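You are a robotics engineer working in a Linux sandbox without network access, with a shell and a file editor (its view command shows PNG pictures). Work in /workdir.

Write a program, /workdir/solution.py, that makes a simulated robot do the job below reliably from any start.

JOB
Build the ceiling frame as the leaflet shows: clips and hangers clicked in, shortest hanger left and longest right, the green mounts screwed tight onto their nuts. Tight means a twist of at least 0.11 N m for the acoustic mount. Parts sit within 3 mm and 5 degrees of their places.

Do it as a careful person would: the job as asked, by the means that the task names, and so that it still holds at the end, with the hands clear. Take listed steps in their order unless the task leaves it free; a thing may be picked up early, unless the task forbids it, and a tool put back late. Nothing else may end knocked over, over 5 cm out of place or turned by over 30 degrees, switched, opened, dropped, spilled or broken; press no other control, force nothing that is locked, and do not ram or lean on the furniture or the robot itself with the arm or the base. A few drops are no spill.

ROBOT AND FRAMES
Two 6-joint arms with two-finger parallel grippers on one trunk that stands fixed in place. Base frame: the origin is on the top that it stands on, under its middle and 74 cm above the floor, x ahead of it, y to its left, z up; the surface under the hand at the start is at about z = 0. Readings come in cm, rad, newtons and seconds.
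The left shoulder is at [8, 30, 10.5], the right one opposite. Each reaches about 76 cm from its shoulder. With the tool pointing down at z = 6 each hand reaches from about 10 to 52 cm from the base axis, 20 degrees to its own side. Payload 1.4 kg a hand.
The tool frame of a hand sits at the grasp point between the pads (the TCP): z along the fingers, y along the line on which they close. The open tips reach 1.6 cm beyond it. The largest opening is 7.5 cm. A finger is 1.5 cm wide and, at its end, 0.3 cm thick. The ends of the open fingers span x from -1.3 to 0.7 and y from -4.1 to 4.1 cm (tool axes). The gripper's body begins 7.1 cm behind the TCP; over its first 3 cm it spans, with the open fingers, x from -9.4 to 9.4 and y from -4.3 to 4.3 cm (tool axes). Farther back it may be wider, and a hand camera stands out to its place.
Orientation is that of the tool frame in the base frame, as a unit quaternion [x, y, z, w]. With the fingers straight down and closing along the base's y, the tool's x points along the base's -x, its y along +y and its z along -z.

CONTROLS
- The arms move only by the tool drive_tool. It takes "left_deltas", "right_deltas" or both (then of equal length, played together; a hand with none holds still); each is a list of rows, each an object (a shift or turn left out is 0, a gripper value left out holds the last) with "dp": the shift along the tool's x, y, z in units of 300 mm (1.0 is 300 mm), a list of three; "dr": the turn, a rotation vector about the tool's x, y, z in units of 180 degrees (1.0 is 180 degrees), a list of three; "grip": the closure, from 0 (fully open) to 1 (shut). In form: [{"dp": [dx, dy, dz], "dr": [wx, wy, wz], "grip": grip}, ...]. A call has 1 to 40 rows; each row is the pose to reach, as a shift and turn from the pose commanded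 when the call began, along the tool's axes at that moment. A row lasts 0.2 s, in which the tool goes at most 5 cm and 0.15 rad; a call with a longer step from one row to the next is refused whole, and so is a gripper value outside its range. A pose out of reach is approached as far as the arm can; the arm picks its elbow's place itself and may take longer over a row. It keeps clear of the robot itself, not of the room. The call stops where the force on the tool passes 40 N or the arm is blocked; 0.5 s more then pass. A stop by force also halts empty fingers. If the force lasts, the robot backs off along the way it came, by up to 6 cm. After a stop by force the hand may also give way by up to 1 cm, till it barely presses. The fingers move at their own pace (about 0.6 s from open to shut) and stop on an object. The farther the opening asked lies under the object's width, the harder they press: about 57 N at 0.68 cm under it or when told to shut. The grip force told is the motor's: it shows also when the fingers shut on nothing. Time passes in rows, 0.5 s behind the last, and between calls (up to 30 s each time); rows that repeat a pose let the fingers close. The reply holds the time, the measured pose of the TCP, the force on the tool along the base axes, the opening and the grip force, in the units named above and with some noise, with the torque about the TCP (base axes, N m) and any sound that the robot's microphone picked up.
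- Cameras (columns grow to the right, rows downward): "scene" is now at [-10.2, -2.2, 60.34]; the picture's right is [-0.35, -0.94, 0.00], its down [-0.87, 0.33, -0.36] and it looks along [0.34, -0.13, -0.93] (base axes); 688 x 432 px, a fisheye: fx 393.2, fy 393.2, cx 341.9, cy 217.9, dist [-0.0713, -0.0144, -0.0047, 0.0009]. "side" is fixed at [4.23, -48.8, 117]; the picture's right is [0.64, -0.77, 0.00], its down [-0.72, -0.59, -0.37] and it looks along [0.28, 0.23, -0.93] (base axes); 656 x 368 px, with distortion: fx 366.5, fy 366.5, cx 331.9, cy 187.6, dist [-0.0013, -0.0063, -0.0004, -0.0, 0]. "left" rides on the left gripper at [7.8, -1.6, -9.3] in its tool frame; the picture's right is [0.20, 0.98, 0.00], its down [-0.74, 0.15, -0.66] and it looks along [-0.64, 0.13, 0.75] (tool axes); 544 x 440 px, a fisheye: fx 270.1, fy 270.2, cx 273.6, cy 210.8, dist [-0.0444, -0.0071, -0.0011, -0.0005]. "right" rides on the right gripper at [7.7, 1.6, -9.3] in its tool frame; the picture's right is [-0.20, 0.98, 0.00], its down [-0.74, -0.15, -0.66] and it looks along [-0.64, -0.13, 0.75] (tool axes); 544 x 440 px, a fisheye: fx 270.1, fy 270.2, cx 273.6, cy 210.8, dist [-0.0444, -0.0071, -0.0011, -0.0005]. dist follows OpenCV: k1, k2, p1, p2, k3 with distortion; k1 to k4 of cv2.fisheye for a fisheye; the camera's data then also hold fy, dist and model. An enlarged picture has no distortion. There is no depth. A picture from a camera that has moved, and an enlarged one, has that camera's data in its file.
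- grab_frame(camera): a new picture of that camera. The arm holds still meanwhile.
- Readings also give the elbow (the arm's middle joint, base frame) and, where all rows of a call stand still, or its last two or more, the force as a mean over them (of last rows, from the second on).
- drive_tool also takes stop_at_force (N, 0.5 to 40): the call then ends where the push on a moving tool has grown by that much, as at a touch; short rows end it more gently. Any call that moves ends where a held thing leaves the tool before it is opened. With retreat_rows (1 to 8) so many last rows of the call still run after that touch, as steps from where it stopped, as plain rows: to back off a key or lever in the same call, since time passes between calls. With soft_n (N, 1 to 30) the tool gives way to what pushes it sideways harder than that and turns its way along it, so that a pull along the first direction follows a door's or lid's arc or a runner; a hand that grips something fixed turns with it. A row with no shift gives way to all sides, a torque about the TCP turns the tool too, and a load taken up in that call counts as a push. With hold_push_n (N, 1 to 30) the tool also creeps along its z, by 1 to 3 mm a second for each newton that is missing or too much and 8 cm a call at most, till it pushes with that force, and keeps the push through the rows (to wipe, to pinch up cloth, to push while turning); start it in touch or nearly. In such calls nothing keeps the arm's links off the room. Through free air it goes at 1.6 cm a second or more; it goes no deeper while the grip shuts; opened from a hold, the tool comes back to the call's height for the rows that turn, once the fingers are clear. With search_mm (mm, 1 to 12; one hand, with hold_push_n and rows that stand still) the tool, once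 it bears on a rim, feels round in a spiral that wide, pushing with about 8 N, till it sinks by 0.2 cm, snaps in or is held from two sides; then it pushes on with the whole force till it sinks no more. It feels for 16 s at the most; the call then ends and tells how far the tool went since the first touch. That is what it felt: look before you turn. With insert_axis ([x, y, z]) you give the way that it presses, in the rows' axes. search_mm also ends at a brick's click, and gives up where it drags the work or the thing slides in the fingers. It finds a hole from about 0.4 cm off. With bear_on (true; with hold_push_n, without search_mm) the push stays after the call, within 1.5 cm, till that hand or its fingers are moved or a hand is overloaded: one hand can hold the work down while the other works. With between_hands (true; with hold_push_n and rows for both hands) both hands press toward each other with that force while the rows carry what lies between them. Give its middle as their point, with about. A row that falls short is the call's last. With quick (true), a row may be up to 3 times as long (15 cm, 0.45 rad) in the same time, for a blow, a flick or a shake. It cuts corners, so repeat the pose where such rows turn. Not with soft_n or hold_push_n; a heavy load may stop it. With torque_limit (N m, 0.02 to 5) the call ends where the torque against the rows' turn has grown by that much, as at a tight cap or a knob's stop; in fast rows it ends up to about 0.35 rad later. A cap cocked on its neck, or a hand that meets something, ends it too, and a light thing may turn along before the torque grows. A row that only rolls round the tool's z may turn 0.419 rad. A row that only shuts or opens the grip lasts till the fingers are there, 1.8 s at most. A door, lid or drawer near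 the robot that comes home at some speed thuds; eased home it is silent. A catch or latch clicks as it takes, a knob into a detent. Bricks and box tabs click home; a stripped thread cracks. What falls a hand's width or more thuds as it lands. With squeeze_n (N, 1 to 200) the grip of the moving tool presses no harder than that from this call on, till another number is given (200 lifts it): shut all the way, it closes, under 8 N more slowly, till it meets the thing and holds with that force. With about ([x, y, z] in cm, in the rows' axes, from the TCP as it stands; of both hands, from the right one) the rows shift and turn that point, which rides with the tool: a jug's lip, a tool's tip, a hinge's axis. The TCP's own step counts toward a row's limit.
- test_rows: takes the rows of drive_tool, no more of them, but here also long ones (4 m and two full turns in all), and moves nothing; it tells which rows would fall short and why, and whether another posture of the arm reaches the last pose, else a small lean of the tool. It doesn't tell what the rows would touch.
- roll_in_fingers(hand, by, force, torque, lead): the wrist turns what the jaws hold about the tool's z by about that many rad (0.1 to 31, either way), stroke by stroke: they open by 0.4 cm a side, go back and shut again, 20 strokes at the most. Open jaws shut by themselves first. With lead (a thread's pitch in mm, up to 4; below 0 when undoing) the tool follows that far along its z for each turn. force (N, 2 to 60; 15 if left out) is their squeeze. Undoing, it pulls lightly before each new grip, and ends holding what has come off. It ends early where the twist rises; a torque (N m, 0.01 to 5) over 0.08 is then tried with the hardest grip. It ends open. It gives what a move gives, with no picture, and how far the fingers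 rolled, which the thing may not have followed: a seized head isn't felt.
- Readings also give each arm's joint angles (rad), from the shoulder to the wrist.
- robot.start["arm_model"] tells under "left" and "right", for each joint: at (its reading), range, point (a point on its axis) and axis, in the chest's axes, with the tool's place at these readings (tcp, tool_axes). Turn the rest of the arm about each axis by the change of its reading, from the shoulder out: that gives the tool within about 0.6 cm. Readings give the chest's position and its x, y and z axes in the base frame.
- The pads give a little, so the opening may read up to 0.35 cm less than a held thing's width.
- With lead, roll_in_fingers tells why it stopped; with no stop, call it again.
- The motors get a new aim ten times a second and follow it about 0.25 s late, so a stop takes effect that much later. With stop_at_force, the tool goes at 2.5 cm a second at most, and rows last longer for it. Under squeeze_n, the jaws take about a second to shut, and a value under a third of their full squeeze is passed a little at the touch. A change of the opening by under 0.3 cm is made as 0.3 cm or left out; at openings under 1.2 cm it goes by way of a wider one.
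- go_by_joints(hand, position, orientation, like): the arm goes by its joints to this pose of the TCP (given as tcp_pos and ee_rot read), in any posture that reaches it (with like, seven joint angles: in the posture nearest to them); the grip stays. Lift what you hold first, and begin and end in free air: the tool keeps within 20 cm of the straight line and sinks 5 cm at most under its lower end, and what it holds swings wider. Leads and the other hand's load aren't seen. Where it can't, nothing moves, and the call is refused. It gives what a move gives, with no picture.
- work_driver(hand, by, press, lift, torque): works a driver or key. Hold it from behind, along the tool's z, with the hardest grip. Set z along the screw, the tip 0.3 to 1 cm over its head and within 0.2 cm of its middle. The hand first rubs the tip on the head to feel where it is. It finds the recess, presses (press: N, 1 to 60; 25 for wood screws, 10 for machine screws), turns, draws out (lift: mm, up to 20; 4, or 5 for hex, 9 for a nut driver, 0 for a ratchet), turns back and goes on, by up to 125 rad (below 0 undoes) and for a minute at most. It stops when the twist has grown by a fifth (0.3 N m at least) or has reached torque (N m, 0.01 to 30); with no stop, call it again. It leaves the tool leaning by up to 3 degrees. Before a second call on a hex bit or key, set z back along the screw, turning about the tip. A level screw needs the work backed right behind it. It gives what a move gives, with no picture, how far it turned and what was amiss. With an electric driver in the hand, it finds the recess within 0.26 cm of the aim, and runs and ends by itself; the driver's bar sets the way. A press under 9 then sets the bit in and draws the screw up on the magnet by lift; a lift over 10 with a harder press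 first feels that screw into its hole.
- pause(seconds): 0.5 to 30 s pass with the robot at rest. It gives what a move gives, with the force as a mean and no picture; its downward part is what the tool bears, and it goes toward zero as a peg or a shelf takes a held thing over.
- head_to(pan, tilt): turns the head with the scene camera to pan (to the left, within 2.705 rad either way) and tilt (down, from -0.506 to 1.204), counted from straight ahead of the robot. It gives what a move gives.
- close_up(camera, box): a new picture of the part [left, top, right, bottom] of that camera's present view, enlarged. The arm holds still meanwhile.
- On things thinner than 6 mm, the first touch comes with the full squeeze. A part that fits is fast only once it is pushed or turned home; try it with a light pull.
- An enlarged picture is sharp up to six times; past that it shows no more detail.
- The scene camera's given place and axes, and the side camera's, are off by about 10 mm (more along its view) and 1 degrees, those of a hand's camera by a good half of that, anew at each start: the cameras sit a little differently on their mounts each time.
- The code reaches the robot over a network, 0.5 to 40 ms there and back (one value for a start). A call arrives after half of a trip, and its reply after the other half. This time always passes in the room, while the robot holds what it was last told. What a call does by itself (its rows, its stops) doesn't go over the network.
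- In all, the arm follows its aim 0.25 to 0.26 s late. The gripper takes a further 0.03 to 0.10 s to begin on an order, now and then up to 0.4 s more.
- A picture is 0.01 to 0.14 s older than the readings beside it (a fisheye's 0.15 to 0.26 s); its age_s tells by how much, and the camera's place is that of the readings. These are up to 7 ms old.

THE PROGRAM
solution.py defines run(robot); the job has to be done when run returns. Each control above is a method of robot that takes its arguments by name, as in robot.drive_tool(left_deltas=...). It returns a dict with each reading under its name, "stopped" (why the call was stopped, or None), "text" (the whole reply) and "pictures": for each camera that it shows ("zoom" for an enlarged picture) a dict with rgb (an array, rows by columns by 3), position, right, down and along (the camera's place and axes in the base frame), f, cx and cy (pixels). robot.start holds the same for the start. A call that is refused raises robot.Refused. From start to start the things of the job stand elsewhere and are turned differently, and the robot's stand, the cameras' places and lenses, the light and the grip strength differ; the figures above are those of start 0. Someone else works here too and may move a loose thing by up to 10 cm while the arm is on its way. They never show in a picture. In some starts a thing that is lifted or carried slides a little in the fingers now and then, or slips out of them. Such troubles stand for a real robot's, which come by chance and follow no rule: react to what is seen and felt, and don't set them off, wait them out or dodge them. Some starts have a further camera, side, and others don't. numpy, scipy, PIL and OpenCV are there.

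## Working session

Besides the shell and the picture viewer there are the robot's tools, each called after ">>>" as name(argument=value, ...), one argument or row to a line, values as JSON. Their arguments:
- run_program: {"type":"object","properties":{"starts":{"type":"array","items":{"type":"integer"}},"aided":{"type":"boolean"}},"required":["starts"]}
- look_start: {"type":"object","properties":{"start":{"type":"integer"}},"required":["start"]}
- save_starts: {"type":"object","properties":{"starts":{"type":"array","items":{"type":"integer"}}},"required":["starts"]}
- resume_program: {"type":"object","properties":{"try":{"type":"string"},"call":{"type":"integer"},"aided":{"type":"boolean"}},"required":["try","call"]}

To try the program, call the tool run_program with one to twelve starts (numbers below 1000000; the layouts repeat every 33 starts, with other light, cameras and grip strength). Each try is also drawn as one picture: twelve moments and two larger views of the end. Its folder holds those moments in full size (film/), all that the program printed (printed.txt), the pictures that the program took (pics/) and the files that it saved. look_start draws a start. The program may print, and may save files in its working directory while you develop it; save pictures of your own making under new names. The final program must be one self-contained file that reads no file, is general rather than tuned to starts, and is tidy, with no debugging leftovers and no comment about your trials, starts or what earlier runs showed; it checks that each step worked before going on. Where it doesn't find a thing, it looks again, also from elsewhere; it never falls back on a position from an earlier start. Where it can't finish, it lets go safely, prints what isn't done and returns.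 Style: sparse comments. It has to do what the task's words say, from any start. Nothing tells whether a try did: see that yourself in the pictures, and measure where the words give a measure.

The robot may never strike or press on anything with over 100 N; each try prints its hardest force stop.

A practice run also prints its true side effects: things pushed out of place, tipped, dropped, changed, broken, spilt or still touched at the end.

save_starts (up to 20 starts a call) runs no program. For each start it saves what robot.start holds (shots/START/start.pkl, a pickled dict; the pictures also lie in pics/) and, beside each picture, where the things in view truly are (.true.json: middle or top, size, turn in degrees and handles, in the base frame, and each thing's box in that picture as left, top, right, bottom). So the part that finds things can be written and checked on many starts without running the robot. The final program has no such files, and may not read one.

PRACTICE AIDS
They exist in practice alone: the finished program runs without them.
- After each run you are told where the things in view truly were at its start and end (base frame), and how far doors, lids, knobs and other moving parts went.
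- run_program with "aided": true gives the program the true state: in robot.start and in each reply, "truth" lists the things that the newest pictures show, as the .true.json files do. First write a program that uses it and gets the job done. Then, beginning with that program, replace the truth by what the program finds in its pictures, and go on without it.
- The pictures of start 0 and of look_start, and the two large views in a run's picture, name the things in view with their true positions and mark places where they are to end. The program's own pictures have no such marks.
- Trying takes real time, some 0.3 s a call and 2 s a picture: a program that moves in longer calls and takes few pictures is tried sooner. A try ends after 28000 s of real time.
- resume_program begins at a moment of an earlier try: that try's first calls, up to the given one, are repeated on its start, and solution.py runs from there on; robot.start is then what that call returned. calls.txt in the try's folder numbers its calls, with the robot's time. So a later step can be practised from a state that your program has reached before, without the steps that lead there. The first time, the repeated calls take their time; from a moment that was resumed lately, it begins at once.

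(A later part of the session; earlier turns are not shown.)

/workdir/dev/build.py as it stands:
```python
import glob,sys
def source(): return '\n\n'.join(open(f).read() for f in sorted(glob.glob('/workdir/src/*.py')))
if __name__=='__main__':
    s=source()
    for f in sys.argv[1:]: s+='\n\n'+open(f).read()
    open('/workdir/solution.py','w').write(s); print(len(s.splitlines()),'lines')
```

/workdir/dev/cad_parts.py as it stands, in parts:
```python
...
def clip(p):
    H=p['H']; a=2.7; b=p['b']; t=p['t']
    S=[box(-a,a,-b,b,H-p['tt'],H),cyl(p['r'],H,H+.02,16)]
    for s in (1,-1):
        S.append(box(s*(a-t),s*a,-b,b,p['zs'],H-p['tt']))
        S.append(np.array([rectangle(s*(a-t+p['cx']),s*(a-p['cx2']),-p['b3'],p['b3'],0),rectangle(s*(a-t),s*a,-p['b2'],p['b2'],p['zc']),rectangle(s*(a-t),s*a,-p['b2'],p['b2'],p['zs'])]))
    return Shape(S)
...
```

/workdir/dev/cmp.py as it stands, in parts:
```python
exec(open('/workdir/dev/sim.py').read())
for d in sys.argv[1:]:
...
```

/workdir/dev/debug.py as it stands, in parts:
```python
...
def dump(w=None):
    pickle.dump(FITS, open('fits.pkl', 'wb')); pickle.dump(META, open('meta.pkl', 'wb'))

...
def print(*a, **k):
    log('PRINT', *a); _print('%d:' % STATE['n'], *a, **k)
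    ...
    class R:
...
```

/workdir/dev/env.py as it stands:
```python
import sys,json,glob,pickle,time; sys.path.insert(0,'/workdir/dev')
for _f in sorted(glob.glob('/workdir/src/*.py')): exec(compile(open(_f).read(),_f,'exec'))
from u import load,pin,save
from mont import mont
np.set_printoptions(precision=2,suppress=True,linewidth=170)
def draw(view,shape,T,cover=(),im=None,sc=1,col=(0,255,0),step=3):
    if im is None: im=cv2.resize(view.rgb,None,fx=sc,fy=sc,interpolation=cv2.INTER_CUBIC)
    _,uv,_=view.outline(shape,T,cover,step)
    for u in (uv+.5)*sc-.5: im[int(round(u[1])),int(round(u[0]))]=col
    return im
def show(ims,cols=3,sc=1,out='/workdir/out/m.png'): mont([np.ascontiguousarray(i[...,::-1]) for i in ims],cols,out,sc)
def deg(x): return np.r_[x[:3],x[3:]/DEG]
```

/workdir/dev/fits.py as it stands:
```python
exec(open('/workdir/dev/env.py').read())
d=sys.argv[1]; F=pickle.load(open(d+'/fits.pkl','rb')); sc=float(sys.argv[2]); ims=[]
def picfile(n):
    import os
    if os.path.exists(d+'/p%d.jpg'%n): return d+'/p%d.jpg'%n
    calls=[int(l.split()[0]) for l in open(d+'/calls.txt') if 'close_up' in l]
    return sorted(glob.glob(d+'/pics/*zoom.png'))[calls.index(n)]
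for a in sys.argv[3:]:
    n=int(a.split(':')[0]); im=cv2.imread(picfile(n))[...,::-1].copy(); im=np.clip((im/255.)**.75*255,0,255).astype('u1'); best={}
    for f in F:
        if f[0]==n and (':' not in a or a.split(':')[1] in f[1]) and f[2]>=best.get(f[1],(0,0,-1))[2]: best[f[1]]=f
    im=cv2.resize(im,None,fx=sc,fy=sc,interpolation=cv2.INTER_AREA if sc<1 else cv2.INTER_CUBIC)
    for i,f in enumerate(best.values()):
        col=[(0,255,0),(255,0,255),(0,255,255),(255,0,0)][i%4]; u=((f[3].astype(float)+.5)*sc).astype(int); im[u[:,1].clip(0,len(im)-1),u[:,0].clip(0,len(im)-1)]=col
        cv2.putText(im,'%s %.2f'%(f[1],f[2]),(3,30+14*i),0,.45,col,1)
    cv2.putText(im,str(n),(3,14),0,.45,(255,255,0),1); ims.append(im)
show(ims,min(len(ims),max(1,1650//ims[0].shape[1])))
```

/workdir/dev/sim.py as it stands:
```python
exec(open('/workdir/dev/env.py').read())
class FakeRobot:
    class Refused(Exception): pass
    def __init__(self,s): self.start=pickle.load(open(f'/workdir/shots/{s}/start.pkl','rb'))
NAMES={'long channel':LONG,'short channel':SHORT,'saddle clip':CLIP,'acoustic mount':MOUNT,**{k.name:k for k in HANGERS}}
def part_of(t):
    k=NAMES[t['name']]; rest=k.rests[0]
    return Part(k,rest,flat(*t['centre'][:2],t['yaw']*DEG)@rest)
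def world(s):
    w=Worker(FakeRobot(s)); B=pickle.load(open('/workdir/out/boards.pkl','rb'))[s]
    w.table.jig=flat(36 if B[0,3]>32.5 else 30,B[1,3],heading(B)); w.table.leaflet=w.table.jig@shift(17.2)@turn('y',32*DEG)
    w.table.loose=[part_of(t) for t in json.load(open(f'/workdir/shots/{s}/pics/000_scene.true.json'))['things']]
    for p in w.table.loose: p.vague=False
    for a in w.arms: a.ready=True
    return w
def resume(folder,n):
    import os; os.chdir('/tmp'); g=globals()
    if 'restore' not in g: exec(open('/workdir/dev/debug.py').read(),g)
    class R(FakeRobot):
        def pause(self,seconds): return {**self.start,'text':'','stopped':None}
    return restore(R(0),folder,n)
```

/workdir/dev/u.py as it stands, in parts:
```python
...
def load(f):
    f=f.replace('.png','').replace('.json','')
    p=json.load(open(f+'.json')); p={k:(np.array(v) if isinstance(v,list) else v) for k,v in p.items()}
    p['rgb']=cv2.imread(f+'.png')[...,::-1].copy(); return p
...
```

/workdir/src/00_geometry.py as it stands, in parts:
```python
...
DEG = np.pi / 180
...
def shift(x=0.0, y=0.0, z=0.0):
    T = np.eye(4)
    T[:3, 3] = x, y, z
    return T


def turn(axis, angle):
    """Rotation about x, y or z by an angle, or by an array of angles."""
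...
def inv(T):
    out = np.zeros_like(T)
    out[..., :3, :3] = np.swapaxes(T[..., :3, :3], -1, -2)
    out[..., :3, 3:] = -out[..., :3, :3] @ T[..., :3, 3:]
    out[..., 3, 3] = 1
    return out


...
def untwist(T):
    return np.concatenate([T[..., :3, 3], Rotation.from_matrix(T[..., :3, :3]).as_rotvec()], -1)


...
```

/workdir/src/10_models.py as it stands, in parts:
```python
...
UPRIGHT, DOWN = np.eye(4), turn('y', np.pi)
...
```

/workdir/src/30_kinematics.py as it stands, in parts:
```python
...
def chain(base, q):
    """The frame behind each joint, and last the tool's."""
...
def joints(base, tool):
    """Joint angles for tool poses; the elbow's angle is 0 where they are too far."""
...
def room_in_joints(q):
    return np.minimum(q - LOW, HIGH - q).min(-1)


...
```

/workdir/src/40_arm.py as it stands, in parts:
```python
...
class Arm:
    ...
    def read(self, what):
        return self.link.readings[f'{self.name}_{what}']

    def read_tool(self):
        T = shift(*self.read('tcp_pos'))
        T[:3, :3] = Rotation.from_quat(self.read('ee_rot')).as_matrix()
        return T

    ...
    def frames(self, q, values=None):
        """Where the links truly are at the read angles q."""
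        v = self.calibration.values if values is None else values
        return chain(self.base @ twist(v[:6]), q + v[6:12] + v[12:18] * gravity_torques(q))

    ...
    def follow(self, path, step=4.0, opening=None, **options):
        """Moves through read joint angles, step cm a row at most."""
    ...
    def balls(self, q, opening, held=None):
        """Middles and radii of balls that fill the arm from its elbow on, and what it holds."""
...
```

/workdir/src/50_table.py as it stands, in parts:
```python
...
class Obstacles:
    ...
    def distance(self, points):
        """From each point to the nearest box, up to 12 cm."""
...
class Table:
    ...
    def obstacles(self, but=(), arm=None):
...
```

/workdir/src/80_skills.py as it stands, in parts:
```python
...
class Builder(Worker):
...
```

```bash
cd /workdir; cat > exp/t7.py <<'E'
def _run(robot):
    w=Builder(robot); arm=w.arms[0]; arm.calibration.values[:]=0; R=np.random.default_rng(1); out=[]
    arm.follow([arm.q(), np.array([0,0.1,1.7,1.3,0,0])])
    while len(out)<500:
        a=R.uniform(-1.6,1.6); r=R.uniform(9,24)
        T=shift(6+r*np.cos(a),30+r*np.sin(a),R.uniform(1,12))@turn('z',R.uniform(-np.pi,np.pi))@turn('y',R.uniform(0,70)*DEG)@turn('z',R.uniform(-np.pi,np.pi))@DOWN
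        q=joints(arm.base,T)
        if room_in_joints(q)<0.03: continue
        mid,rad=arm.balls(q,4); F=arm.frames(q); sh,el=F[1][:3,3],F[2][:3,3]; off=mid-sh; up=el-sh; al=np.clip(off@up/26.4**2,0,1)
        own=(np.linalg.norm(off-al[:,None]*up,axis=1)-rad)[6:].min()
        if not 2.5<own<9 or (mid[:,2]-rad).min()<0: continue
        path=chain(arm.base,np.linspace(arm.q(),q,5)[1:])[-1]
        rows=[{'dp':(x[:3]/30).tolist(),'dr':(x[3:]/np.pi).tolist()} for x in untwist(inv(arm.read_tool())@path)]
        try: t=robot.test_rows(left_deltas=rows)['text']
        except robot.Refused as e: t='REF '+str(e)
        out.append((q,t))
    pickle.dump(out,open('probe.pkl','wb'))
E
python3 dev/build.py dev/debug.py exp/t7.py; awk '$1>=800 && $1<=843' runs/029_start0/log.txt | cut -c1-150
```

```text
1825 lines
 800 1035.0  . drive l 4  [35.78 -6.53 15.4 ] F [ 3.6 -0.8  3.7] M [-0.1   0.4  -0.05] w 3.63 56.7 
 801 1035.9  . drive l 2  [35.75 -6.48 15.34] F [1.4 0.5 3.1] M [ 0.07  0.26 -0.02] w 3.63 57.3 
 802 1036.8  . drive l 2  [35.77 -6.5  15.3 ] F [-1.6  2.8  2. ] M [-0.07  0.04 -0.03] w 3.63 57.2 
 803 1037.7  . drive l 2  [35.77 -6.49 15.29] F [ 0.7 -1.5  6.9] M [-0.01  0.13  0.  ] w 3.63 57.2 
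 804 1037.7  fit left pic 804 mount s 0.43 n 262 p 48 sur 0.2 [-0.03  0.01  0.01  0.2   0.43  0.14]
 804 1037.7  fit left pic 804 mount s 0.43 n 262 p 48 sur 0.1 [-0.03  0.01  0.01  0.2   0.44  0.23]
 804 1037.7  fit left pic 804 frame s 0.45 n 1539 p 315 sur 1.7 [-0.22  0.05 -0.03  0.22 -0.05 -0.19]
 804 1037.7  fit left pic 804 short hanger s 0.48 n 228 p 27 sur 2.2 [ 0.06 -0.02 -0.06 -0.23 -0.61  0.27]
 804 1037.7 LINEUP [ 0.18 -0.2   2.18] [-0.83  0.02  0.41]
 805 1040.8  . drive l 3  [35.75 -6.48 15.25] F [ 1.3 -0.5  8.9] M [0.01 0.22 0.03] w 3.63 56.6 
 806 1041.7  . drive l 2  [35.74 -6.48 15.23] F [0.5 0.1 9.5] M [0.02 0.29 0.  ] w 3.63 57.3 
 807 1042.6  . drive l 2  [35.73 -6.49 15.18] F [ 0.4  0.7 10.7] M [-0.09  0.27  0.  ] w 3.63 57.1 
 808 1043.5  . drive l 2  [35.77 -6.55 15.14] F [-2.4  4.6  9.2] M [-0.48  0.09  0.08] w 3.63 56.3 
 809 1043.5  fit left pic 809 mount s 0.43 n 259 p 48 sur 0.5 [-0.01 -0.   -0.03  0.65  0.91  0.2 ]
 809 1043.5  fit left pic 809 mount s 0.44 n 263 p 49 sur 0.2 [-0.01 -0.   -0.03  0.63  0.93 -0.35]
 809 1043.5  fit left pic 809 frame s 0.46 n 1512 p 314 sur 3.0 [-0.26  0.12 -0.28  0.67  0.2  -0.27]
 809 1043.5  fit left pic 809 short hanger s 0.49 n 220 p 32 sur 2.2 [ 0.06 -0.02 -0.06 -0.14 -0.62  0.22]
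 809 1043.5 LINEUP [ 0.22 -0.24  2.16] [-0.64  0.02  0.24]
 810 1046.5  . drive l 3  [35.74 -6.51 15.13] F [ 0.8  1.1 15.1] M [-0.13  0.44 -0.03] w 3.63 56.8 
 811 1047.4  . drive l 2  [35.72 -6.52 15.1 ] F [ 1.   2.1 14.6] M [-0.16  0.45  0.03] w 3.63 56.7 
 812 1048.3  . drive l 2  [35.67 -6.54 15.09] F [ 0.6  2.9 16.5] M [-0.16  0.44  0.  ] w 3.63 56.5 
 813 1049.2  . drive l 2  [35.67 -6.57 15.06] F [-1.   3.5 17.6] M [-0.46  0.34  0.05] w 3.63 57.1 
 814 1049.2  fit left pic 814 mount s 0.44 n 263 p 49 sur 0.4 [-0.04  0.05  0.01  0.66  0.7   0.16]
 814 1049.2  fit left pic 814 mount s 0.44 n 261 p 48 sur 0.7 [-0.03  0.08  0.02  0.86  0.56  3.42]
 814 1049.2  fit left pic 814 frame s 0.45 n 1481 p 299 sur 3.5 [-0.29  0.11 -0.39  0.71  0.09 -0.25]
 814 1049.2  fit left pic 814 short hanger s 0.51 n 209 p 43 sur 2.1 [ 0.06 -0.02 -0.06 -0.16 -0.58  0.07]
 814 1049.2 LINEUP [ 0.18 -0.22  2.21] [-0.35  0.    0.42]
 815 1052.0  . drive l 3  [35.68 -6.55 15.01] F [-0.4  2.6 19.8] M [-0.27  0.52  0.02] w 3.63 56.3 
 816 1053.1  . drive l 3  [35.61 -6.48 14.84] F [ 0.3  2.1 21.3] M [-0.23  0.51 -0.01] w 3.63 56.9 
 817 1054.0  . drive l 2  [35.62 -6.54 14.91] F [-1.8  3.6 21.3] M [-0.37  0.23  0.05] w 3.63 56.6 
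 818 1055.0  . drive l 2  [35.59 -6.49 14.65] F [-2.1  4.3 21.8] M [-0.42  0.22  0.  ] w 3.63 56.8 
 819 1055.0  fit left pic 819 mount s 0.41 n 281 p 45 sur 0.5 [-0.05  0.02  0.    0.62  1.12 -0.06]
 819 1055.0  fit left pic 819 mount s 0.41 n 283 p 45 sur 0.4 [ 0.01  0.09 -0.    1.28  0.73 -1.22]
 819 1055.0  fit left pic 819 frame s 0.41 n 1347 p 219 sur 6.4 [-0.48  0.31 -0.88  1.2   0.47 -0.27]
 819 1055.0  fit left pic 819 short hanger s 0.52 n 165 p 45 sur 0.8 [ 0.01  0.01 -0.   -0.01 -0.42 -0.02]
 819 1055.0 LINEUP [ 0.23 -0.23  2.16] [-0.48  0.04 -0.12]
 820 1058.2  . drive l 5  [35.56 -6.43 14.23] F [-0.6  2.3 24.4] M [-0.13  0.37 -0.01] w 3.63 57.3 
 821 1059.2  . drive l 2  [35.55 -6.43 14.21] F [-0.6  2.2 24.7] M [-0.1   0.34 -0.01] w 3.63 56.7 
 822 1060.1  . drive l 2  [35.57 -6.44 14.19] F [-2.2  1.5 26.2] M [-0.03  0.29  0.  ] w 3.63 57.0 
 823 1061.0  . drive l 2  [35.58 -6.45 14.16] F [-2.9  2.6 26.8] M [-0.06  0.29  0.01] w 3.63 56.7 
 824 1061.9  . drive l 2  [35.57 -6.48 14.2 ] F [-4.   5.3 22.7] M [-0.56 -0.02 -0.02] w 3.63 56.4 
 824 1061.9 SEATED True [ 0.2  -0.18  1.7 ]
 824 1061.9 ! trouble in fit the mount does not go in
 824 1061.9 PRINT Setback: the mount does not go in
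 825 1062.9 HOP mount left [49.5 11.   1.5] lean 24 to [36.9 -5.3 13.2] lean 24 w 3.8 PLACE cost 3.3
 825 1062.9 > fit left  
 826 1064.5  . drive l 5  [35.64 -6.5  15.  ] F [-1.3  3.2 13.3] M [-0.56  0.04  0.01] w 3.63 56.4 
 827 1065.8  . drive l 4  [35.63 -6.43 15.04] F [ 4.1  0.  14. ] M [-0.23  0.44 -1.72] w 3.65 56.9 
 828 1065.8  fit left pic 828 mount s 0.45 n 270 p 55 sur 1.9 [-0.02 -0.17  0.05 -3.59  0.05  0.16]
 828 1065.8  fit left pic 828 mount s 0.46 n 270 p 56 sur 0.6 [-0.02 -0.17  0.05 -3.62  0.07  0.39]
 828 1065.8  fit left pic 828 frame s 0.47 n 1409 p 312 sur 3.4 [-0.24  0.28 -0.29  0.58  0.28  0.34]
 828 1065.8  fit left pic 828 short hanger s 0.51 n 211 p 42 sur 2.4 [ 0.05 -0.03 -0.05 -0.34 -0.7   0.38]
 829 1069.5  . drive l 6  [36.   -6.45 14.92] F [ 4.   0.  13.1] M [ 0.2   0.15 -1.49] w 3.7 57.1 
 830 1070.7  . drive l 3  [35.98 -6.41 14.88] F [ 4.2 -2.  16.9] M [ 0.5  -0.09 -1.41] w 3.7 57.1 
 831 1071.8  . drive l 3  [35.87 -6.36 14.82] F [ 2.  -0.5 17.7] M [ 0.44 -0.28 -0.94] w 3.68 57.0 
 832 1072.9  . drive l 3  [35.84 -6.38 14.78] F [ 0.7  1.  18. ] M [ 0.33 -0.55 -0.53] w 3.68 57.1 
 833 1072.9  fit left pic 833 mount s 0.49 n 273 p 64 sur 1.3 [-0.24  0.18  0.12  1.    2.16  0.6 ]
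 833 1072.9  fit left pic 833 frame s 0.50 n 1464 p 361 sur 5.3 [-0.48  0.39 -0.41  0.7   1.18  0.14]
 833 1072.9  fit left pic 833 short hanger s 0.49 n 203 p 43 sur 2.3 [ 0.05 -0.03 -0.04 -0.55 -0.73  0.26]
 833 1072.9 LINEUP [ 0.37 -0.18  2.15] [-0.62 -0.01  3.54]
 834 1075.5  . drive l 3  [35.59 -6.38 14.58] F [ 4.6 -4.9 20.8] M [ 1.1  -0.25 -0.05] w 3.68 56.8 
 835 1076.6  . drive l 3  [35.59 -6.4  14.54] F [ 3.1 -2.2 19.9] M [ 0.46 -0.28  0.03] w 3.68 57.4 
 836 1077.5  . drive l 2  [35.57 -6.45 14.53] F [ 1.4 -0.7 19.8] M [ 0.33 -0.26  0.07] w 3.68 56.6 
 837 1078.4  . drive l 2  [35.57 -6.44 14.51] F [ 2.2 -1.1 20.1] M [ 0.3  -0.25  0.07] w 3.68 56.7 
 838 1078.4  fit left pic 838 mount s 0.46 n 287 p 62 sur 0.4 [ 0.    0.03 -0.    0.83  0.21  0.23]
 838 1078.4  fit left pic 838 mount s 0.47 n 289 p 63 sur 0.2 [ 0.    0.02 -0.    0.83  0.22  1.03]
 838 1078.4  fit left pic 838 frame s 0.30 n 1318 p 69 sur 6.0 [-0.17  0.41 -0.77  1.08  0.76 -0.29]
 838 1078.4  fit left pic 838 short hanger s 0.54 n 155 p 45 sur 4.4 [-0.59 -0.03 -0.01 -0.77 -0.41  0.05]
 838 1078.4 LINEUP [ 0.4  -0.24  2.14] [-0.55  0.14  0.98]
 839 1081.2  . drive l 3  [35.51 -6.46 14.5 ] F [ 5.3 -1.6 21.8] M [0.31 0.   0.07] w 3.68 57.2 
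 840 1082.4  . drive l 3  [35.49 -6.44 14.47] F [ 6.2 -1.6 23.8] M [ 0.39 -0.1   0.01] w 3.68 56.7 
 841 1083.5  . drive l 3  [35.47 -6.49 14.02] F [ 3.6  0.6 22.9] M [ 0.03 -0.14  0.01] w 3.68 57.1 
 842 1084.4  . drive l 2  [35.45 -6.5  14.04] F [ 3.9  0.2 22.7] M [-0.14 -0.24 -0.02] w 3.68 56.7 
 843 1084.4  fit left pic 843 mount s 0.46 n 298 p 61 sur 0.6 [-0.06  0.09  0.02  1.49  0.98  0.26]
 843 1084.4  fit left pic 843 mount s 0.46 n 299 p 62 sur 0.2 [-0.06  0.09  0.02  1.5   0.97  0.62]
 843 1084.4  fit left pic 843 frame s 0.13 n 1246 p -151 sur 2.9 [ 0.23 -0.13 -0.14  0.08 -0.17  0.46]
 843 1084.4 ! trouble in fit the jig is not seen from the hand
 843 1084.4 PRINT Setback: the jig is not seen from the hand
```

>>> run_program(
  starts=[0],
)

```text
start 0: the program ran to its end; ended at 7 s after 501 calls; force stops 0; side effects: none; picture: runs/030_start0/film.png
truly, at the start (base frame, cm): long channel middle [33.3, -37.6, 0.9], turned 177.0 degrees; long channel middle [24.8, -46.5, 0.9], turned -3.0 degrees; short channel middle [30.0, 5.6, 0.9], turned -5.0 degrees; short channel middle [33.1, 14.6, 0.9], turned -3.0 degrees; short channel middle [25.9, 25.4, 0.9], turned -2.0 degrees; saddle clip middle [15.7, -60.3, 1.6], turned -174.0 degrees; saddle clip middle [24.7, -71.5, 1.6], turned -103.0 degrees; saddle clip middle [30.1, -55.8, 1.6], turned -113.0 degrees; saddle clip middle [32.9, -70.3, 1.6], turned 54.0 degrees; saddle clip middle [51.2, -61.1, 1.6], turned 5.0 degrees; saddle clip middle [55.6, -70.0, 1.6], turned -142.0 degrees; short hanger middle [33.0, 35.4, 1.3], turned 150.0 degrees; medium hanger middle [51.3, 27.1, 1.3], turned 9.0 degrees; long hanger middle [20.1, 35.8, 1.0], turned 151.0 degrees;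 acoustic mount middle [55.7, 8.6, 1.5], turned -62.0 degrees; acoustic mount middle [48.6, 10.0, 1.5], turned -17.0 degrees
truly, at the end (base frame, cm): long channel middle [33.3, -37.6, 0.9], turned 177.0 degrees; long channel middle [24.8, -46.5, 0.9], turned -3.0 degrees; short channel middle [30.0, 5.6, 0.9], turned -5.0 degrees; short channel middle [33.1, 14.6, 0.9], turned -3.0 degrees; short channel middle [25.9, 25.4, 0.9], turned -2.0 degrees; saddle clip middle [15.7, -60.3, 1.6], turned -174.0 degrees; saddle clip middle [24.7, -71.5, 1.6], turned -103.0 degrees; saddle clip middle [30.1, -55.8, 1.6], turned -113.0 degrees; saddle clip middle [32.9, -70.3, 1.6], turned 54.0 degrees; saddle clip middle [51.2, -61.1, 1.6], turned 5.0 degrees; saddle clip middle [55.6, -70.0, 1.6], turned -142.0 degrees; short hanger middle [33.0, 35.4, 1.3], turned 150.0 degrees; medium hanger middle [51.3, 27.1, 1.3], turned 9.0 degrees; long hanger middle [20.1, 35.8, 1.0], turned 151.0 degrees; acoustic mount middle [55.7, 8.6, 1.5], turned -62.0 degrees; acoustic mount middle [48.6, 10.0, 1.5], turned -17.0 degrees
real 55 s, cpu 2 s
```

```bash
cd /workdir; cat > /tmp/t.py <<'E'
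exec(open('/workdir/dev/sim.py').read())
import re,collections
w=world(0); arm=w.arms[0]; arm.calibration.values[:]=0
P=pickle.load(open('runs/030_start0/probe.pkl','rb'))
print(collections.Counter(re.sub(r'[\d.]+','N',t)[:150] for q,t in P).most_common(6))
Q=np.array([q for q,t in P]); bad=np.array([('row 4' in t and 'body' in t) for q,t in P]); other=np.array([('row' in t and 'short' in t and not b) for (q,t),b in zip(P,bad)])
mid,r=arm.balls(Q,7.5); F=arm.frames(Q); sh,el=F[1][:,None,:3,3],F[2][:,None,:3,3]; off=mid-sh; up=el-sh; al=np.clip((off*up).sum(-1,keepdims=True)/26.4**2,0,1)
own=(np.linalg.norm(off-al*up,axis=-1)-r)[:,6:].min(1)
for lo in np.arange(2.5,9,.5):
    m=(own>=lo)&(own<lo+.5)&~other; print(lo,m.sum(),bad[m].sum())
pickle.dump((Q,bad,other),open('/tmp/probe.pkl','wb'))
E
python3 /tmp/t.py; python3 dev/fits.py runs/029_start0 0.9 799 809 838;  awk '$1>=790 && $1<=800' runs/029_start0/log.txt | cut -c1-150
```

```text
[('every row is in reach', 294), ("left hand would fall short: row N (row N: the arm would meet the robot's body; short by N cm and N rad; no clear posture reaches the last pose from he", 162), ("left hand would fall short: row N, N (row N: the arm would meet the robot's body; short by N cm and N rad; no clear posture reaches the last pose from", 27), ("left hand would fall short: row N (row N: the arm would meet the robot's body; short by N cm and N rad; another posture of the arm reaches the last po", 8), ('left hand would fall short: row N (row N: joint N at its end (N is at the shoulder); short by N cm and N rad; another posture of the arm reaches the l', 5), ('left hand would fall short: row N, N (row N: joint N at its end (N is at the shoulder); short by N cm and N rad; another posture of the arm reaches th', 1)]
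2.5 20 16
3.0 27 19
3.5 39 27
4.0 39 26
4.5 35 22
5.0 38 10
5.5 56 16
6.0 40 8
6.5 36 3
7.0 44 3
7.5 28 4
8.0 25 2
8.5 23 0
 790 1022.0  . drive l 2  [47.65  9.99  4.8 ] F [ 0.1 -0.3  1. ] M [-0.02  0.05  0.  ] w 6.03 0.0 
 791 1022.0  fit left pic 791 mount s 0.51 n 287 p 74 sur 1.3 [ 0.01  0.3  -0.13  0.03 -0.53 -0.57]
 792 1023.5  . drive l 4  [48.31  9.87  3.6 ] F [-1.3  0.3  0.1] M [0.   0.01 0.  ] w 6.03 0.0 
 793 1024.5  . drive l 2  [48.48  9.89  3.23] F [-1.3  0.2 -0.8] M [-0.01 -0.02  0.03] w 6.03 0.1 
 794 1026.1  . drive l 2 {'squeeze_n': 200} [48.5   9.97  3.24] F [-1.2 -0.1  0.6] M [-0.01  0.02  0.  ] w 3.63 57.5 
 795 1027.8  . drive l 6  [48.33 10.02  6.5 ] F [-2.7  1.4 -0.6] M [ 0.03 -0.04  0.  ] w 3.63 57.3 
 796 1027.8  fit left pic 796 mount s 0.45 n 288 p 56 sur 1.2 [ 0.22 -0.13 -0.1   0.19 -1.23 -0.06]
 796 1027.8  fit left pic 796 mount s 0.45 n 292 p 58 sur 0.4 [ 0.22 -0.14 -0.11  0.14 -1.21  1.47]
 797 1029.5 HOP mount left [49.5 11.   1.5] lean 24 to [37.  -5.3 13.2] lean 24 w 3.8 PLACE cost 3.2
 797 1029.5 > fit left  
 798 1031.7  . drive l 8  [35.97 -5.97 16.2 ] F [-4.2  4.3 -3.8] M [-0.01 -0.04  0.01] w 3.63 57.5 
 799 1031.7  fit left pic 799 mount s 0.48 n 243 p 55 sur 0.3 [-0.04  0.01  0.03 -0.23  0.09 -0.1 ]
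 799 1031.7  fit left pic 799 mount s 0.47 n 244 p 55 sur 0.3 [-0.05  0.01  0.03 -0.3   0.13  1.34]
 799 1031.7  fit left pic 799 frame s 0.46 n 1787 p 379 sur 2.6 [-0.19 -0.01  0.19 -0.02  0.36 -0.3 ]
 799 1031.7  fit left pic 799 short hanger s 0.42 n 264 p 19 sur 3.0 [ 0.09 -0.03 -0.08 -0.18 -0.82  0.51]
 800 1035.0  . drive l 4  [35.78 -6.53 15.4 ] F [ 3.6 -0.8  3.7] M [-0.1   0.4  -0.05] w 3.63 56.7 
```

View /workdir/out/m.png

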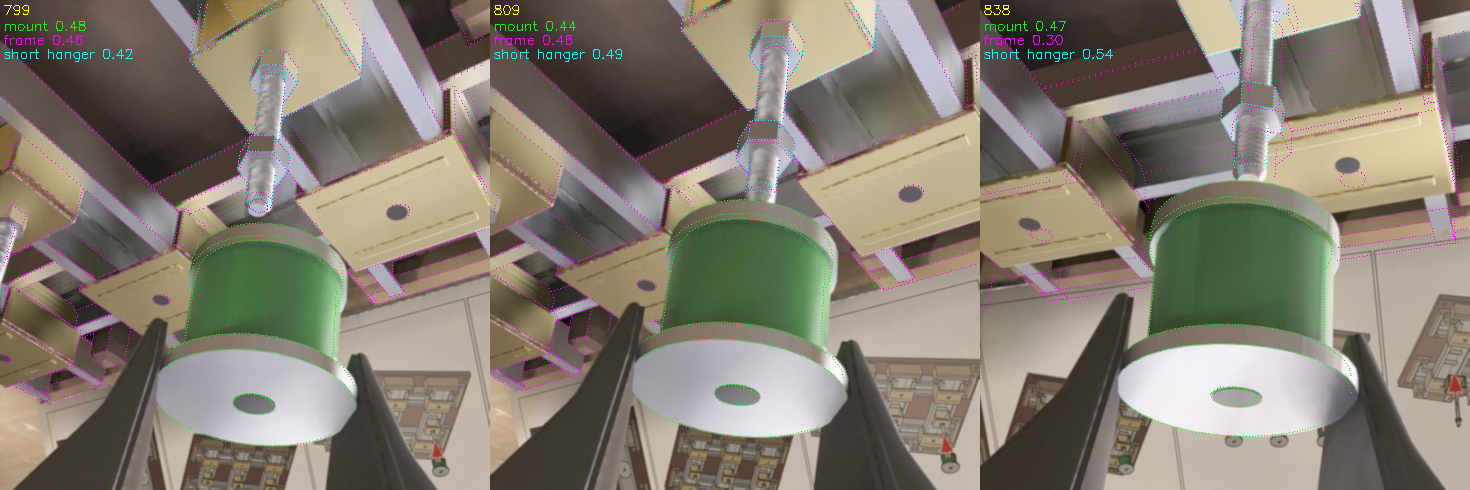

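```bash
cd /workdir; cat > /tmp/t.py <<'E'
exec(open('/workdir/dev/sim.py').read())
d='029_start0'; w,_=resume(d,797); arm=w.arms[0]; M=pickle.load(open(f'/workdir/runs/{d}/meta.pkl','rb'))
print(arm.calibration.values[6:12]/DEG, w.table.jig[:3,3])
for n in (799,804,809,814,819,838,843):
    q=joints(arm.base,M[n][2]@inv(arm.mount)); F=arm.frames(q); mid,r=arm.balls(q,3.6); O=w.table.obstacles([arm.held]); dist=O.distance(mid)-r; i=dist.argmin()
    print(n,q,F[6][:3,3],'nearest ball',i,mid[i],dist[i].round(2))
print(F[6].round(2))
E
python3 /tmp/t.py; ls runs/029_start0/film
```

```text
797: [ 0.38 -0.77  1.21 -0.39 -0.07 -0.31] [ 37.27 -15.99   0.  ]
797: 799 [-0.88  0.59  0.67  1.45 -0.02 -0.08] [36.99 -4.85 16.13] nearest ball 7 [35.73 -6.37 14.63] 4.03
797: 804 [-0.89  0.58  0.74  1.39 -0.03 -0.1 ] [36.8 -5.3 15.2] nearest ball 6 [38.3  -4.04 13.68] 3.14
797: 809 [-0.89  0.57  0.76  1.37 -0.04 -0.09] [36.78 -5.37 15.05] nearest ball 6 [38.31 -4.12 13.55] 3.0
797: 814 [-0.9   0.55  0.8   1.34 -0.05 -0.09] [36.72 -5.39 14.93] nearest ball 6 [38.27 -4.15 13.45] 2.88
797: 819 [-0.9   0.53  0.85  1.3  -0.05 -0.08] [36.6  -5.31 14.55] nearest ball 6 [38.19 -4.09 13.08] 2.55
797: 838 [-0.93  0.55  0.81  1.34 -0.21 -0.33] [36.58 -5.25 14.4 ] nearest ball 7 [35.84 -7.   12.8 ] 2.42
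797: 843 [-0.94  0.53  0.87  1.29 -0.22 -0.32] [36.46 -5.33 13.93] nearest ball 7 [35.73 -7.07 12.33] 2.11
797: [[-0.74  0.52  0.42 36.46]
 [ 0.48  0.85 -0.2  -5.33]
 [-0.46  0.06 -0.88 13.93]
 [ 0.    0.    0.    1.  ]]
00_0s.png
01_39s.png
02_89s.png
03_140s.png
04_196s.png
05_273s.png
06_426s.png
07_584s.png
08_720s.png
09_843s.png
10_1041s.png
11_1204s.png
```

```bash
cd /workdir; python3 - <<'E'
import cv2,numpy as np
f=cv2.imread('runs/029_start0/film.png'); a=cv2.imread('runs/029_start0/film/10_1041s.png'); print(f.shape,a.shape)
cv2.imwrite('out/m.png',np.hstack([f[600:],cv2.resize(a,(int(a.shape[1]*400/a.shape[0]),400))])[:, :])
E
grep "SEATED\|LINEUP\|MOUNT\|TURNED\|HOP" runs/029_start21/log.txt | awk '$1>930' | cut -c1-130
```

```text
(1000, 1280, 3) (400, 640, 3)
 933 1245.8 LINEUP [-0.09  0.05  2.33] [-0.06 -0.2   0.3 ]
 940 1254.2 SEATED True [ 0.02 -0.06  0.16]
 947 1265.4 HOP mount right [54.1  0.6  1.5] lean 24 to [ 36.7 -15.4  13.2] lean 24 w 3.8 PLACE cost 3.6
 956 1276.7 HOP mount right [53.9  0.5  1.5] lean 24 to [ 36.7 -15.3  13.2] lean 24 w 3.8 PLACE cost 3.2
 963 1283.7 LINEUP [-0.   -0.1   1.45] [ 0.19 -0.06 -0.69]
 969 1290.3 SEATED True [-0.04 -0.19  0.98]
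 970 1291.3 HOP mount right [53.9  0.5  1.5] lean 24 to [ 36.7 -15.4  13.2] lean 24 w 3.8 PLACE cost 3.2
 976 1297.2 LINEUP [-0.04 -0.08  1.43] [0.05 0.23 0.04]
 984 1306.1 SEATED True [0.11 0.02 0.26]
 989 1314.0 MOUNT right 222 0.63 [0.01 0.01 0.28]
1027 1460.5 TURNED 1452 True
1030 1464.0 HOP mount right [52.6 11.3  1.5] lean 40 to [ 36.6 -25.9  15. ] lean 40 w 3.8 PLACE cost 4.8
1042 1477.8 HOP mount right [52.5 11.4  1.5] lean 40 to [ 36.6 -25.9  15. ] lean 40 w 3.8 PLACE cost 3.9
1049 1486.2 LINEUP [-0.01 -0.05  1.55] [ 0.55 -0.34  0.1 ]
1054 1492.1 SEATED True [-0.13 -0.02  1.06]
1055 1493.2 HOP mount right [52.5 11.4  1.5] lean 40 to [ 36.6 -26.   15. ] lean 40 w 3.8 PLACE cost 4.0
1063 1501.1 LINEUP [ 0.03 -0.08  1.51] [-0.14 -0.05 -0.01]
1073 1511.7 SEATED True [0.29 0.16 0.21]
1078 1518.4 MOUNT right 162 0.58 [ 0.06 -0.04  0.33]
1128 1678.5 TURNED 1458 True
1131 1682.2 HOP mount left [61.2 10.2  1.5] lean 32 to [27.2 -3.7  3.5] lean 32 w 3.8 spot cost 6.9
1144 1700.4 HOP mount left [61.3 10.3  1.5] lean 32 to [18.   2.4  3.5] lean 32 w 3.8 spot cost 6.4
1158 1717.5 HOP mount right [18.4  1.9  1.5] lean 16 to [ 36.9 -36.2  17.2] lean 16 w 3.8 PLACE cost 3.4
1169 1734.2 HOP mount right [18.1  2.1  1.5] lean 16 to [ 36.9 -36.2  17.2] lean 16 w 3.8 PLACE cost 3.1
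1174 1741.7 LINEUP [-0.09 -0.07  1.34] [ 0.09  0.07 -1.56]
1177 1744.5 LINEUP [-0.03  0.05  1.42] [-0.47 -0.16 -0.41]
1188 1756.1 SEATED True [ 0.08 -0.01  0.21]
1193 1762.9 MOUNT right 132 0.62 [-0.02 -0.09  0.3 ]
1251 1936.2 TURNED 1446 True
```

View /workdir/out/m.png

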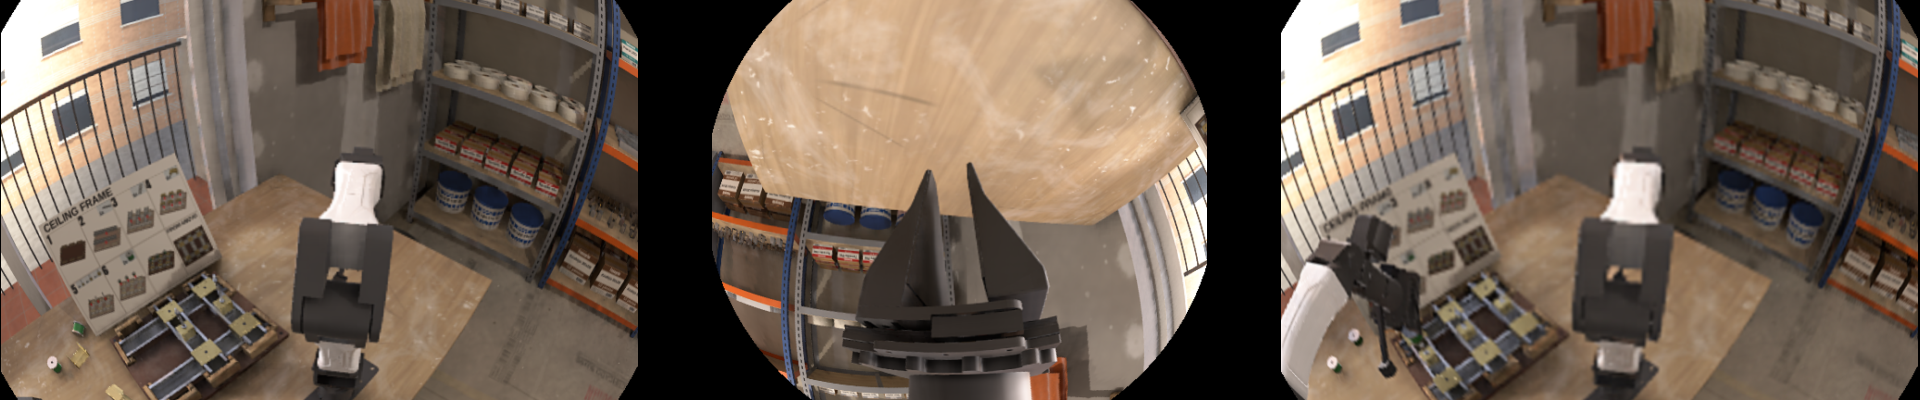

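```bash
cd /workdir; python3 - <<'E'
import cv2,numpy as np
ims=[cv2.resize(cv2.imread('runs/029_start0/film/'+n)[180:400,0:260],None,fx=3,fy=3,interpolation=cv2.INTER_CUBIC) for n in ('10_1041s.png','11_1204s.png')]
cv2.imwrite('out/m.png',np.hstack(ims))
E
awk '$1>=935' runs/029_start0/log.txt | cut -c1-260; tail -4 runs/029_start0/calls.txt
```

```text
 935 1189.2  fit left pic 935 mount s 0.44 n 297 p 55 sur 0.9 [ 0.   -0.03 -0.04  0.94  1.04  0.88]
 935 1189.2  fit left pic 935 mount s 0.45 n 304 p 59 sur 0.5 [ 0.01 -0.04 -0.04  0.94  1.04  2.35]
 935 1189.2  fit left pic 935 frame s 0.14 n 1246 p -142 sur 1.8 [0.04 0.19 0.07 0.05 0.08 0.27]
 935 1189.2 ! trouble in fit the jig is not seen from the hand
 935 1189.2 PRINT Setback: the jig is not seen from the hand
 936 1191.5 HOP mount left [49.5 11.   1.5] lean 24 to [37.  -5.3 13.2] lean 24 w 3.8 PLACE cost 25.3
 936 1191.5 > fit left  
 937 1192.2  . drive l 5  [35.43 -6.26 13.8 ] F [ 7.5 -5.1 25.8] M [ 0.08 -0.09 -0.03] w 3.65 56.7 left hand out of reach, approached as far as the arm can: row 1 (row 1: joint 4 at its end (1 is at the shoulder); short by 1.0 cm and 0.0 rad)
 938 1193.6  . drive l 4  [35.44 -6.32 14.25] F [ 5.7 -4.1 24.9] M [-0.38 -0.05  0.08] w 3.65 56.8 
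 939 1193.6  fit left pic 939 mount s 0.43 n 294 p 52 sur 1.1 [ 0.02  0.02  0.06 -1.38 -1.68 -0.61]
 939 1193.6  fit left pic 939 mount s 0.43 n 294 p 52 sur 0.4 [ 0.02  0.02  0.06 -1.4  -1.67 -1.38]
 939 1193.6  fit left pic 939 frame s 0.28 n 1209 p 38 sur 7.0 [-0.32  0.52 -0.77  1.31  0.24 -0.94]
 939 1193.6 ! trouble in fit the jig is not seen from the hand
 939 1193.6 PRINT Setback: the jig is not seen from the hand
 939 1193.6 > put_down left  
 940 1197.5  . drive l 8  [38.48 18.34  2.6 ] F [ 1.7 -2.1  7.6] M [-0.74 -0.09 -0.03] w 4.28 57.1 heard: pop, pop
 941 1199.6  . drive l 6  [46.54 13.18  2.96] F [-4.6  2.9 -2.5] M [ 0.18  0.04 -0.22] w 4.28 57.0 
 942 1200.9  . drive l 3  [48.36  9.51  6.02] F [-3.7  2.7 -2.7] M [ 0.08 -0.02  0.01] w 4.28 56.5 
 943 1200.9  fit left pic 943 mount s 0.13 n 322 p -39 sur 2.3 [ 0.22 -0.36  0.09 -1.95 -2.59 -0.71]
 943 1200.9  fit left pic 943 mount s 0.16 n 327 p -30 sur 1.4 [  0.58  -0.78   0.05 -11.29  -7.59   1.08]
 943 1200.9 ! trouble in put_down the mount is not seen in the fingers
 943 1200.9 PRINT Setback: the mount is not seen in the fingers
 944 1204.3  . drive l 11  [28.3  36.24 12.31] F [-1.  -0.2 -1.7] M [0.08 0.1  0.  ] w 4.28 57.2 
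 944 1204.3 PRINT Not done: mount, mount, mount
941 1199.6 s drive_tool
942 1200.9 s drive_tool
943 1200.9 s close_up
944 1204.3 s drive_tool
```

View /workdir/out/m.png

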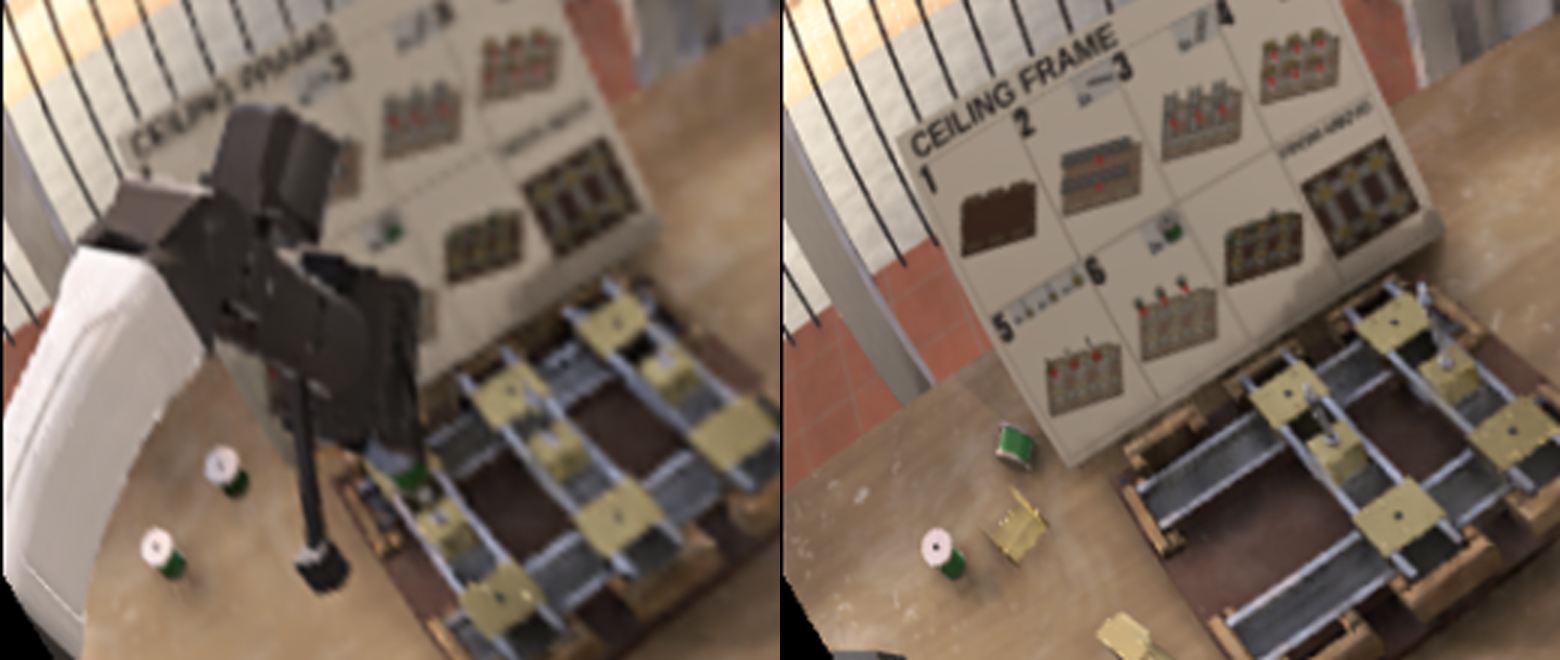

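```bash
cd /workdir; ls runs/029_start0/cp_* | sed 's/.*cp_//;s/.pkl//' | sort -n | awk '$1>740 && $1<830' | tr '\n' ' '; grep HOP runs/029_start0/log.txt | awk '$1>740 && $1<800' | cut -c1-140; grep KNOWN runs/029_start0/log.txt | tail -1
python3 - <<'E'
import json
for s in range(0,33,2):
    T=json.load(open(f'/workdir/shots/{s}/pics/000_scene.true.json'))['things']
    print(s,[(t['centre'][:2],t['size']) for t in T if 'mount' in t['name']])
E
```

```text
751 762 785 797 825  751  966.2 HOP long hanger right [14.3 -3.7  5.8] lean 12 to [ 37.1 -26.5  14.3] lean 12 w 1.0 PLACE cost 3.1
 762  984.2 HOP long hanger right [14.9 -3.2  5.8] lean 12 to [ 37.1 -26.5  14.3] lean 12 w 1.0 PLACE cost 2.9
 785 1014.3 HOP mount left [49.5 10.9  1.5] lean 24 to [37.  -5.3 13.2] lean 24 w 3.8 PLACE cost 3.5
 797 1029.5 HOP mount left [49.5 11.   1.5] lean 24 to [37.  -5.3 13.2] lean 24 w 3.8 PLACE cost 3.2
 643  843.0 KNOWN mmo(49,11) lha(21,37) mmo(53,20) mmo(57,10) mha(14,-6) missing []
0 [([55.7, 8.6], [3.8, 3.8, 2.9]), ([48.6, 10.0], [3.8, 3.8, 2.9])]
2 [([44.0, 20.5], [3.8, 3.8, 2.9]), ([46.3, 28.3], [3.8, 3.8, 2.9])]
4 [([55.4, 6.5], [3.8, 3.8, 2.9]), ([61.2, 13.1], [3.8, 3.8, 2.9])]
6 [([53.3, 4.8], [3.8, 3.8, 2.9]), ([60.3, 14.0], [3.8, 3.8, 2.9])]
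8 [([46.9, 46.3], [3.8, 3.8, 2.9]), ([62.5, 50.8], [3.8, 3.8, 2.9])]
10 [([46.5, 8.2], [3.8, 3.8, 2.9]), ([56.0, 12.4], [3.8, 3.8, 2.9])]
12 [([51.8, 53.7], [3.8, 3.8, 2.9]), ([56.5, 61.9], [3.8, 3.8, 2.9])]
14 [([50.0, 16.2], [3.8, 3.8, 2.9]), ([56.9, 19.8], [3.8, 3.8, 2.9])]
16 [([45.8, 48.9], [3.8, 3.8, 2.9]), ([56.7, 54.2], [3.8, 3.8, 2.9])]
18 [([48.4, 4.4], [3.8, 3.8, 2.9]), ([60.9, 14.0], [3.8, 3.8, 2.9])]
20 [([52.4, -1.8], [3.8, 3.8, 2.9]), ([52.3, 15.5], [3.8, 3.8, 2.9])]
22 [([50.9, 14.6], [3.8, 3.8, 2.9]), ([45.7, 31.1], [3.8, 3.8, 2.9])]
24 [([62.8, 48.7], [3.8, 3.8, 2.9]), ([50.4, 52.8], [3.8, 3.8, 2.9])]
26 [([43.3, 15.9], [3.8, 3.8, 2.9]), ([59.1, 21.7], [3.8, 3.8, 2.9])]
28 [([67.1, 40.6], [3.8, 3.8, 2.9]), ([49.9, 39.0], [3.8, 3.8, 2.9])]
30 [([47.9, 44.1], [3.8, 3.8, 2.9]), ([52.4, 57.4], [3.8, 3.8, 2.9])]
32 [([57.5, 18.6], [3.8, 3.8, 2.9]), ([56.3, 27.2], [3.8, 3.8, 2.9])]
```

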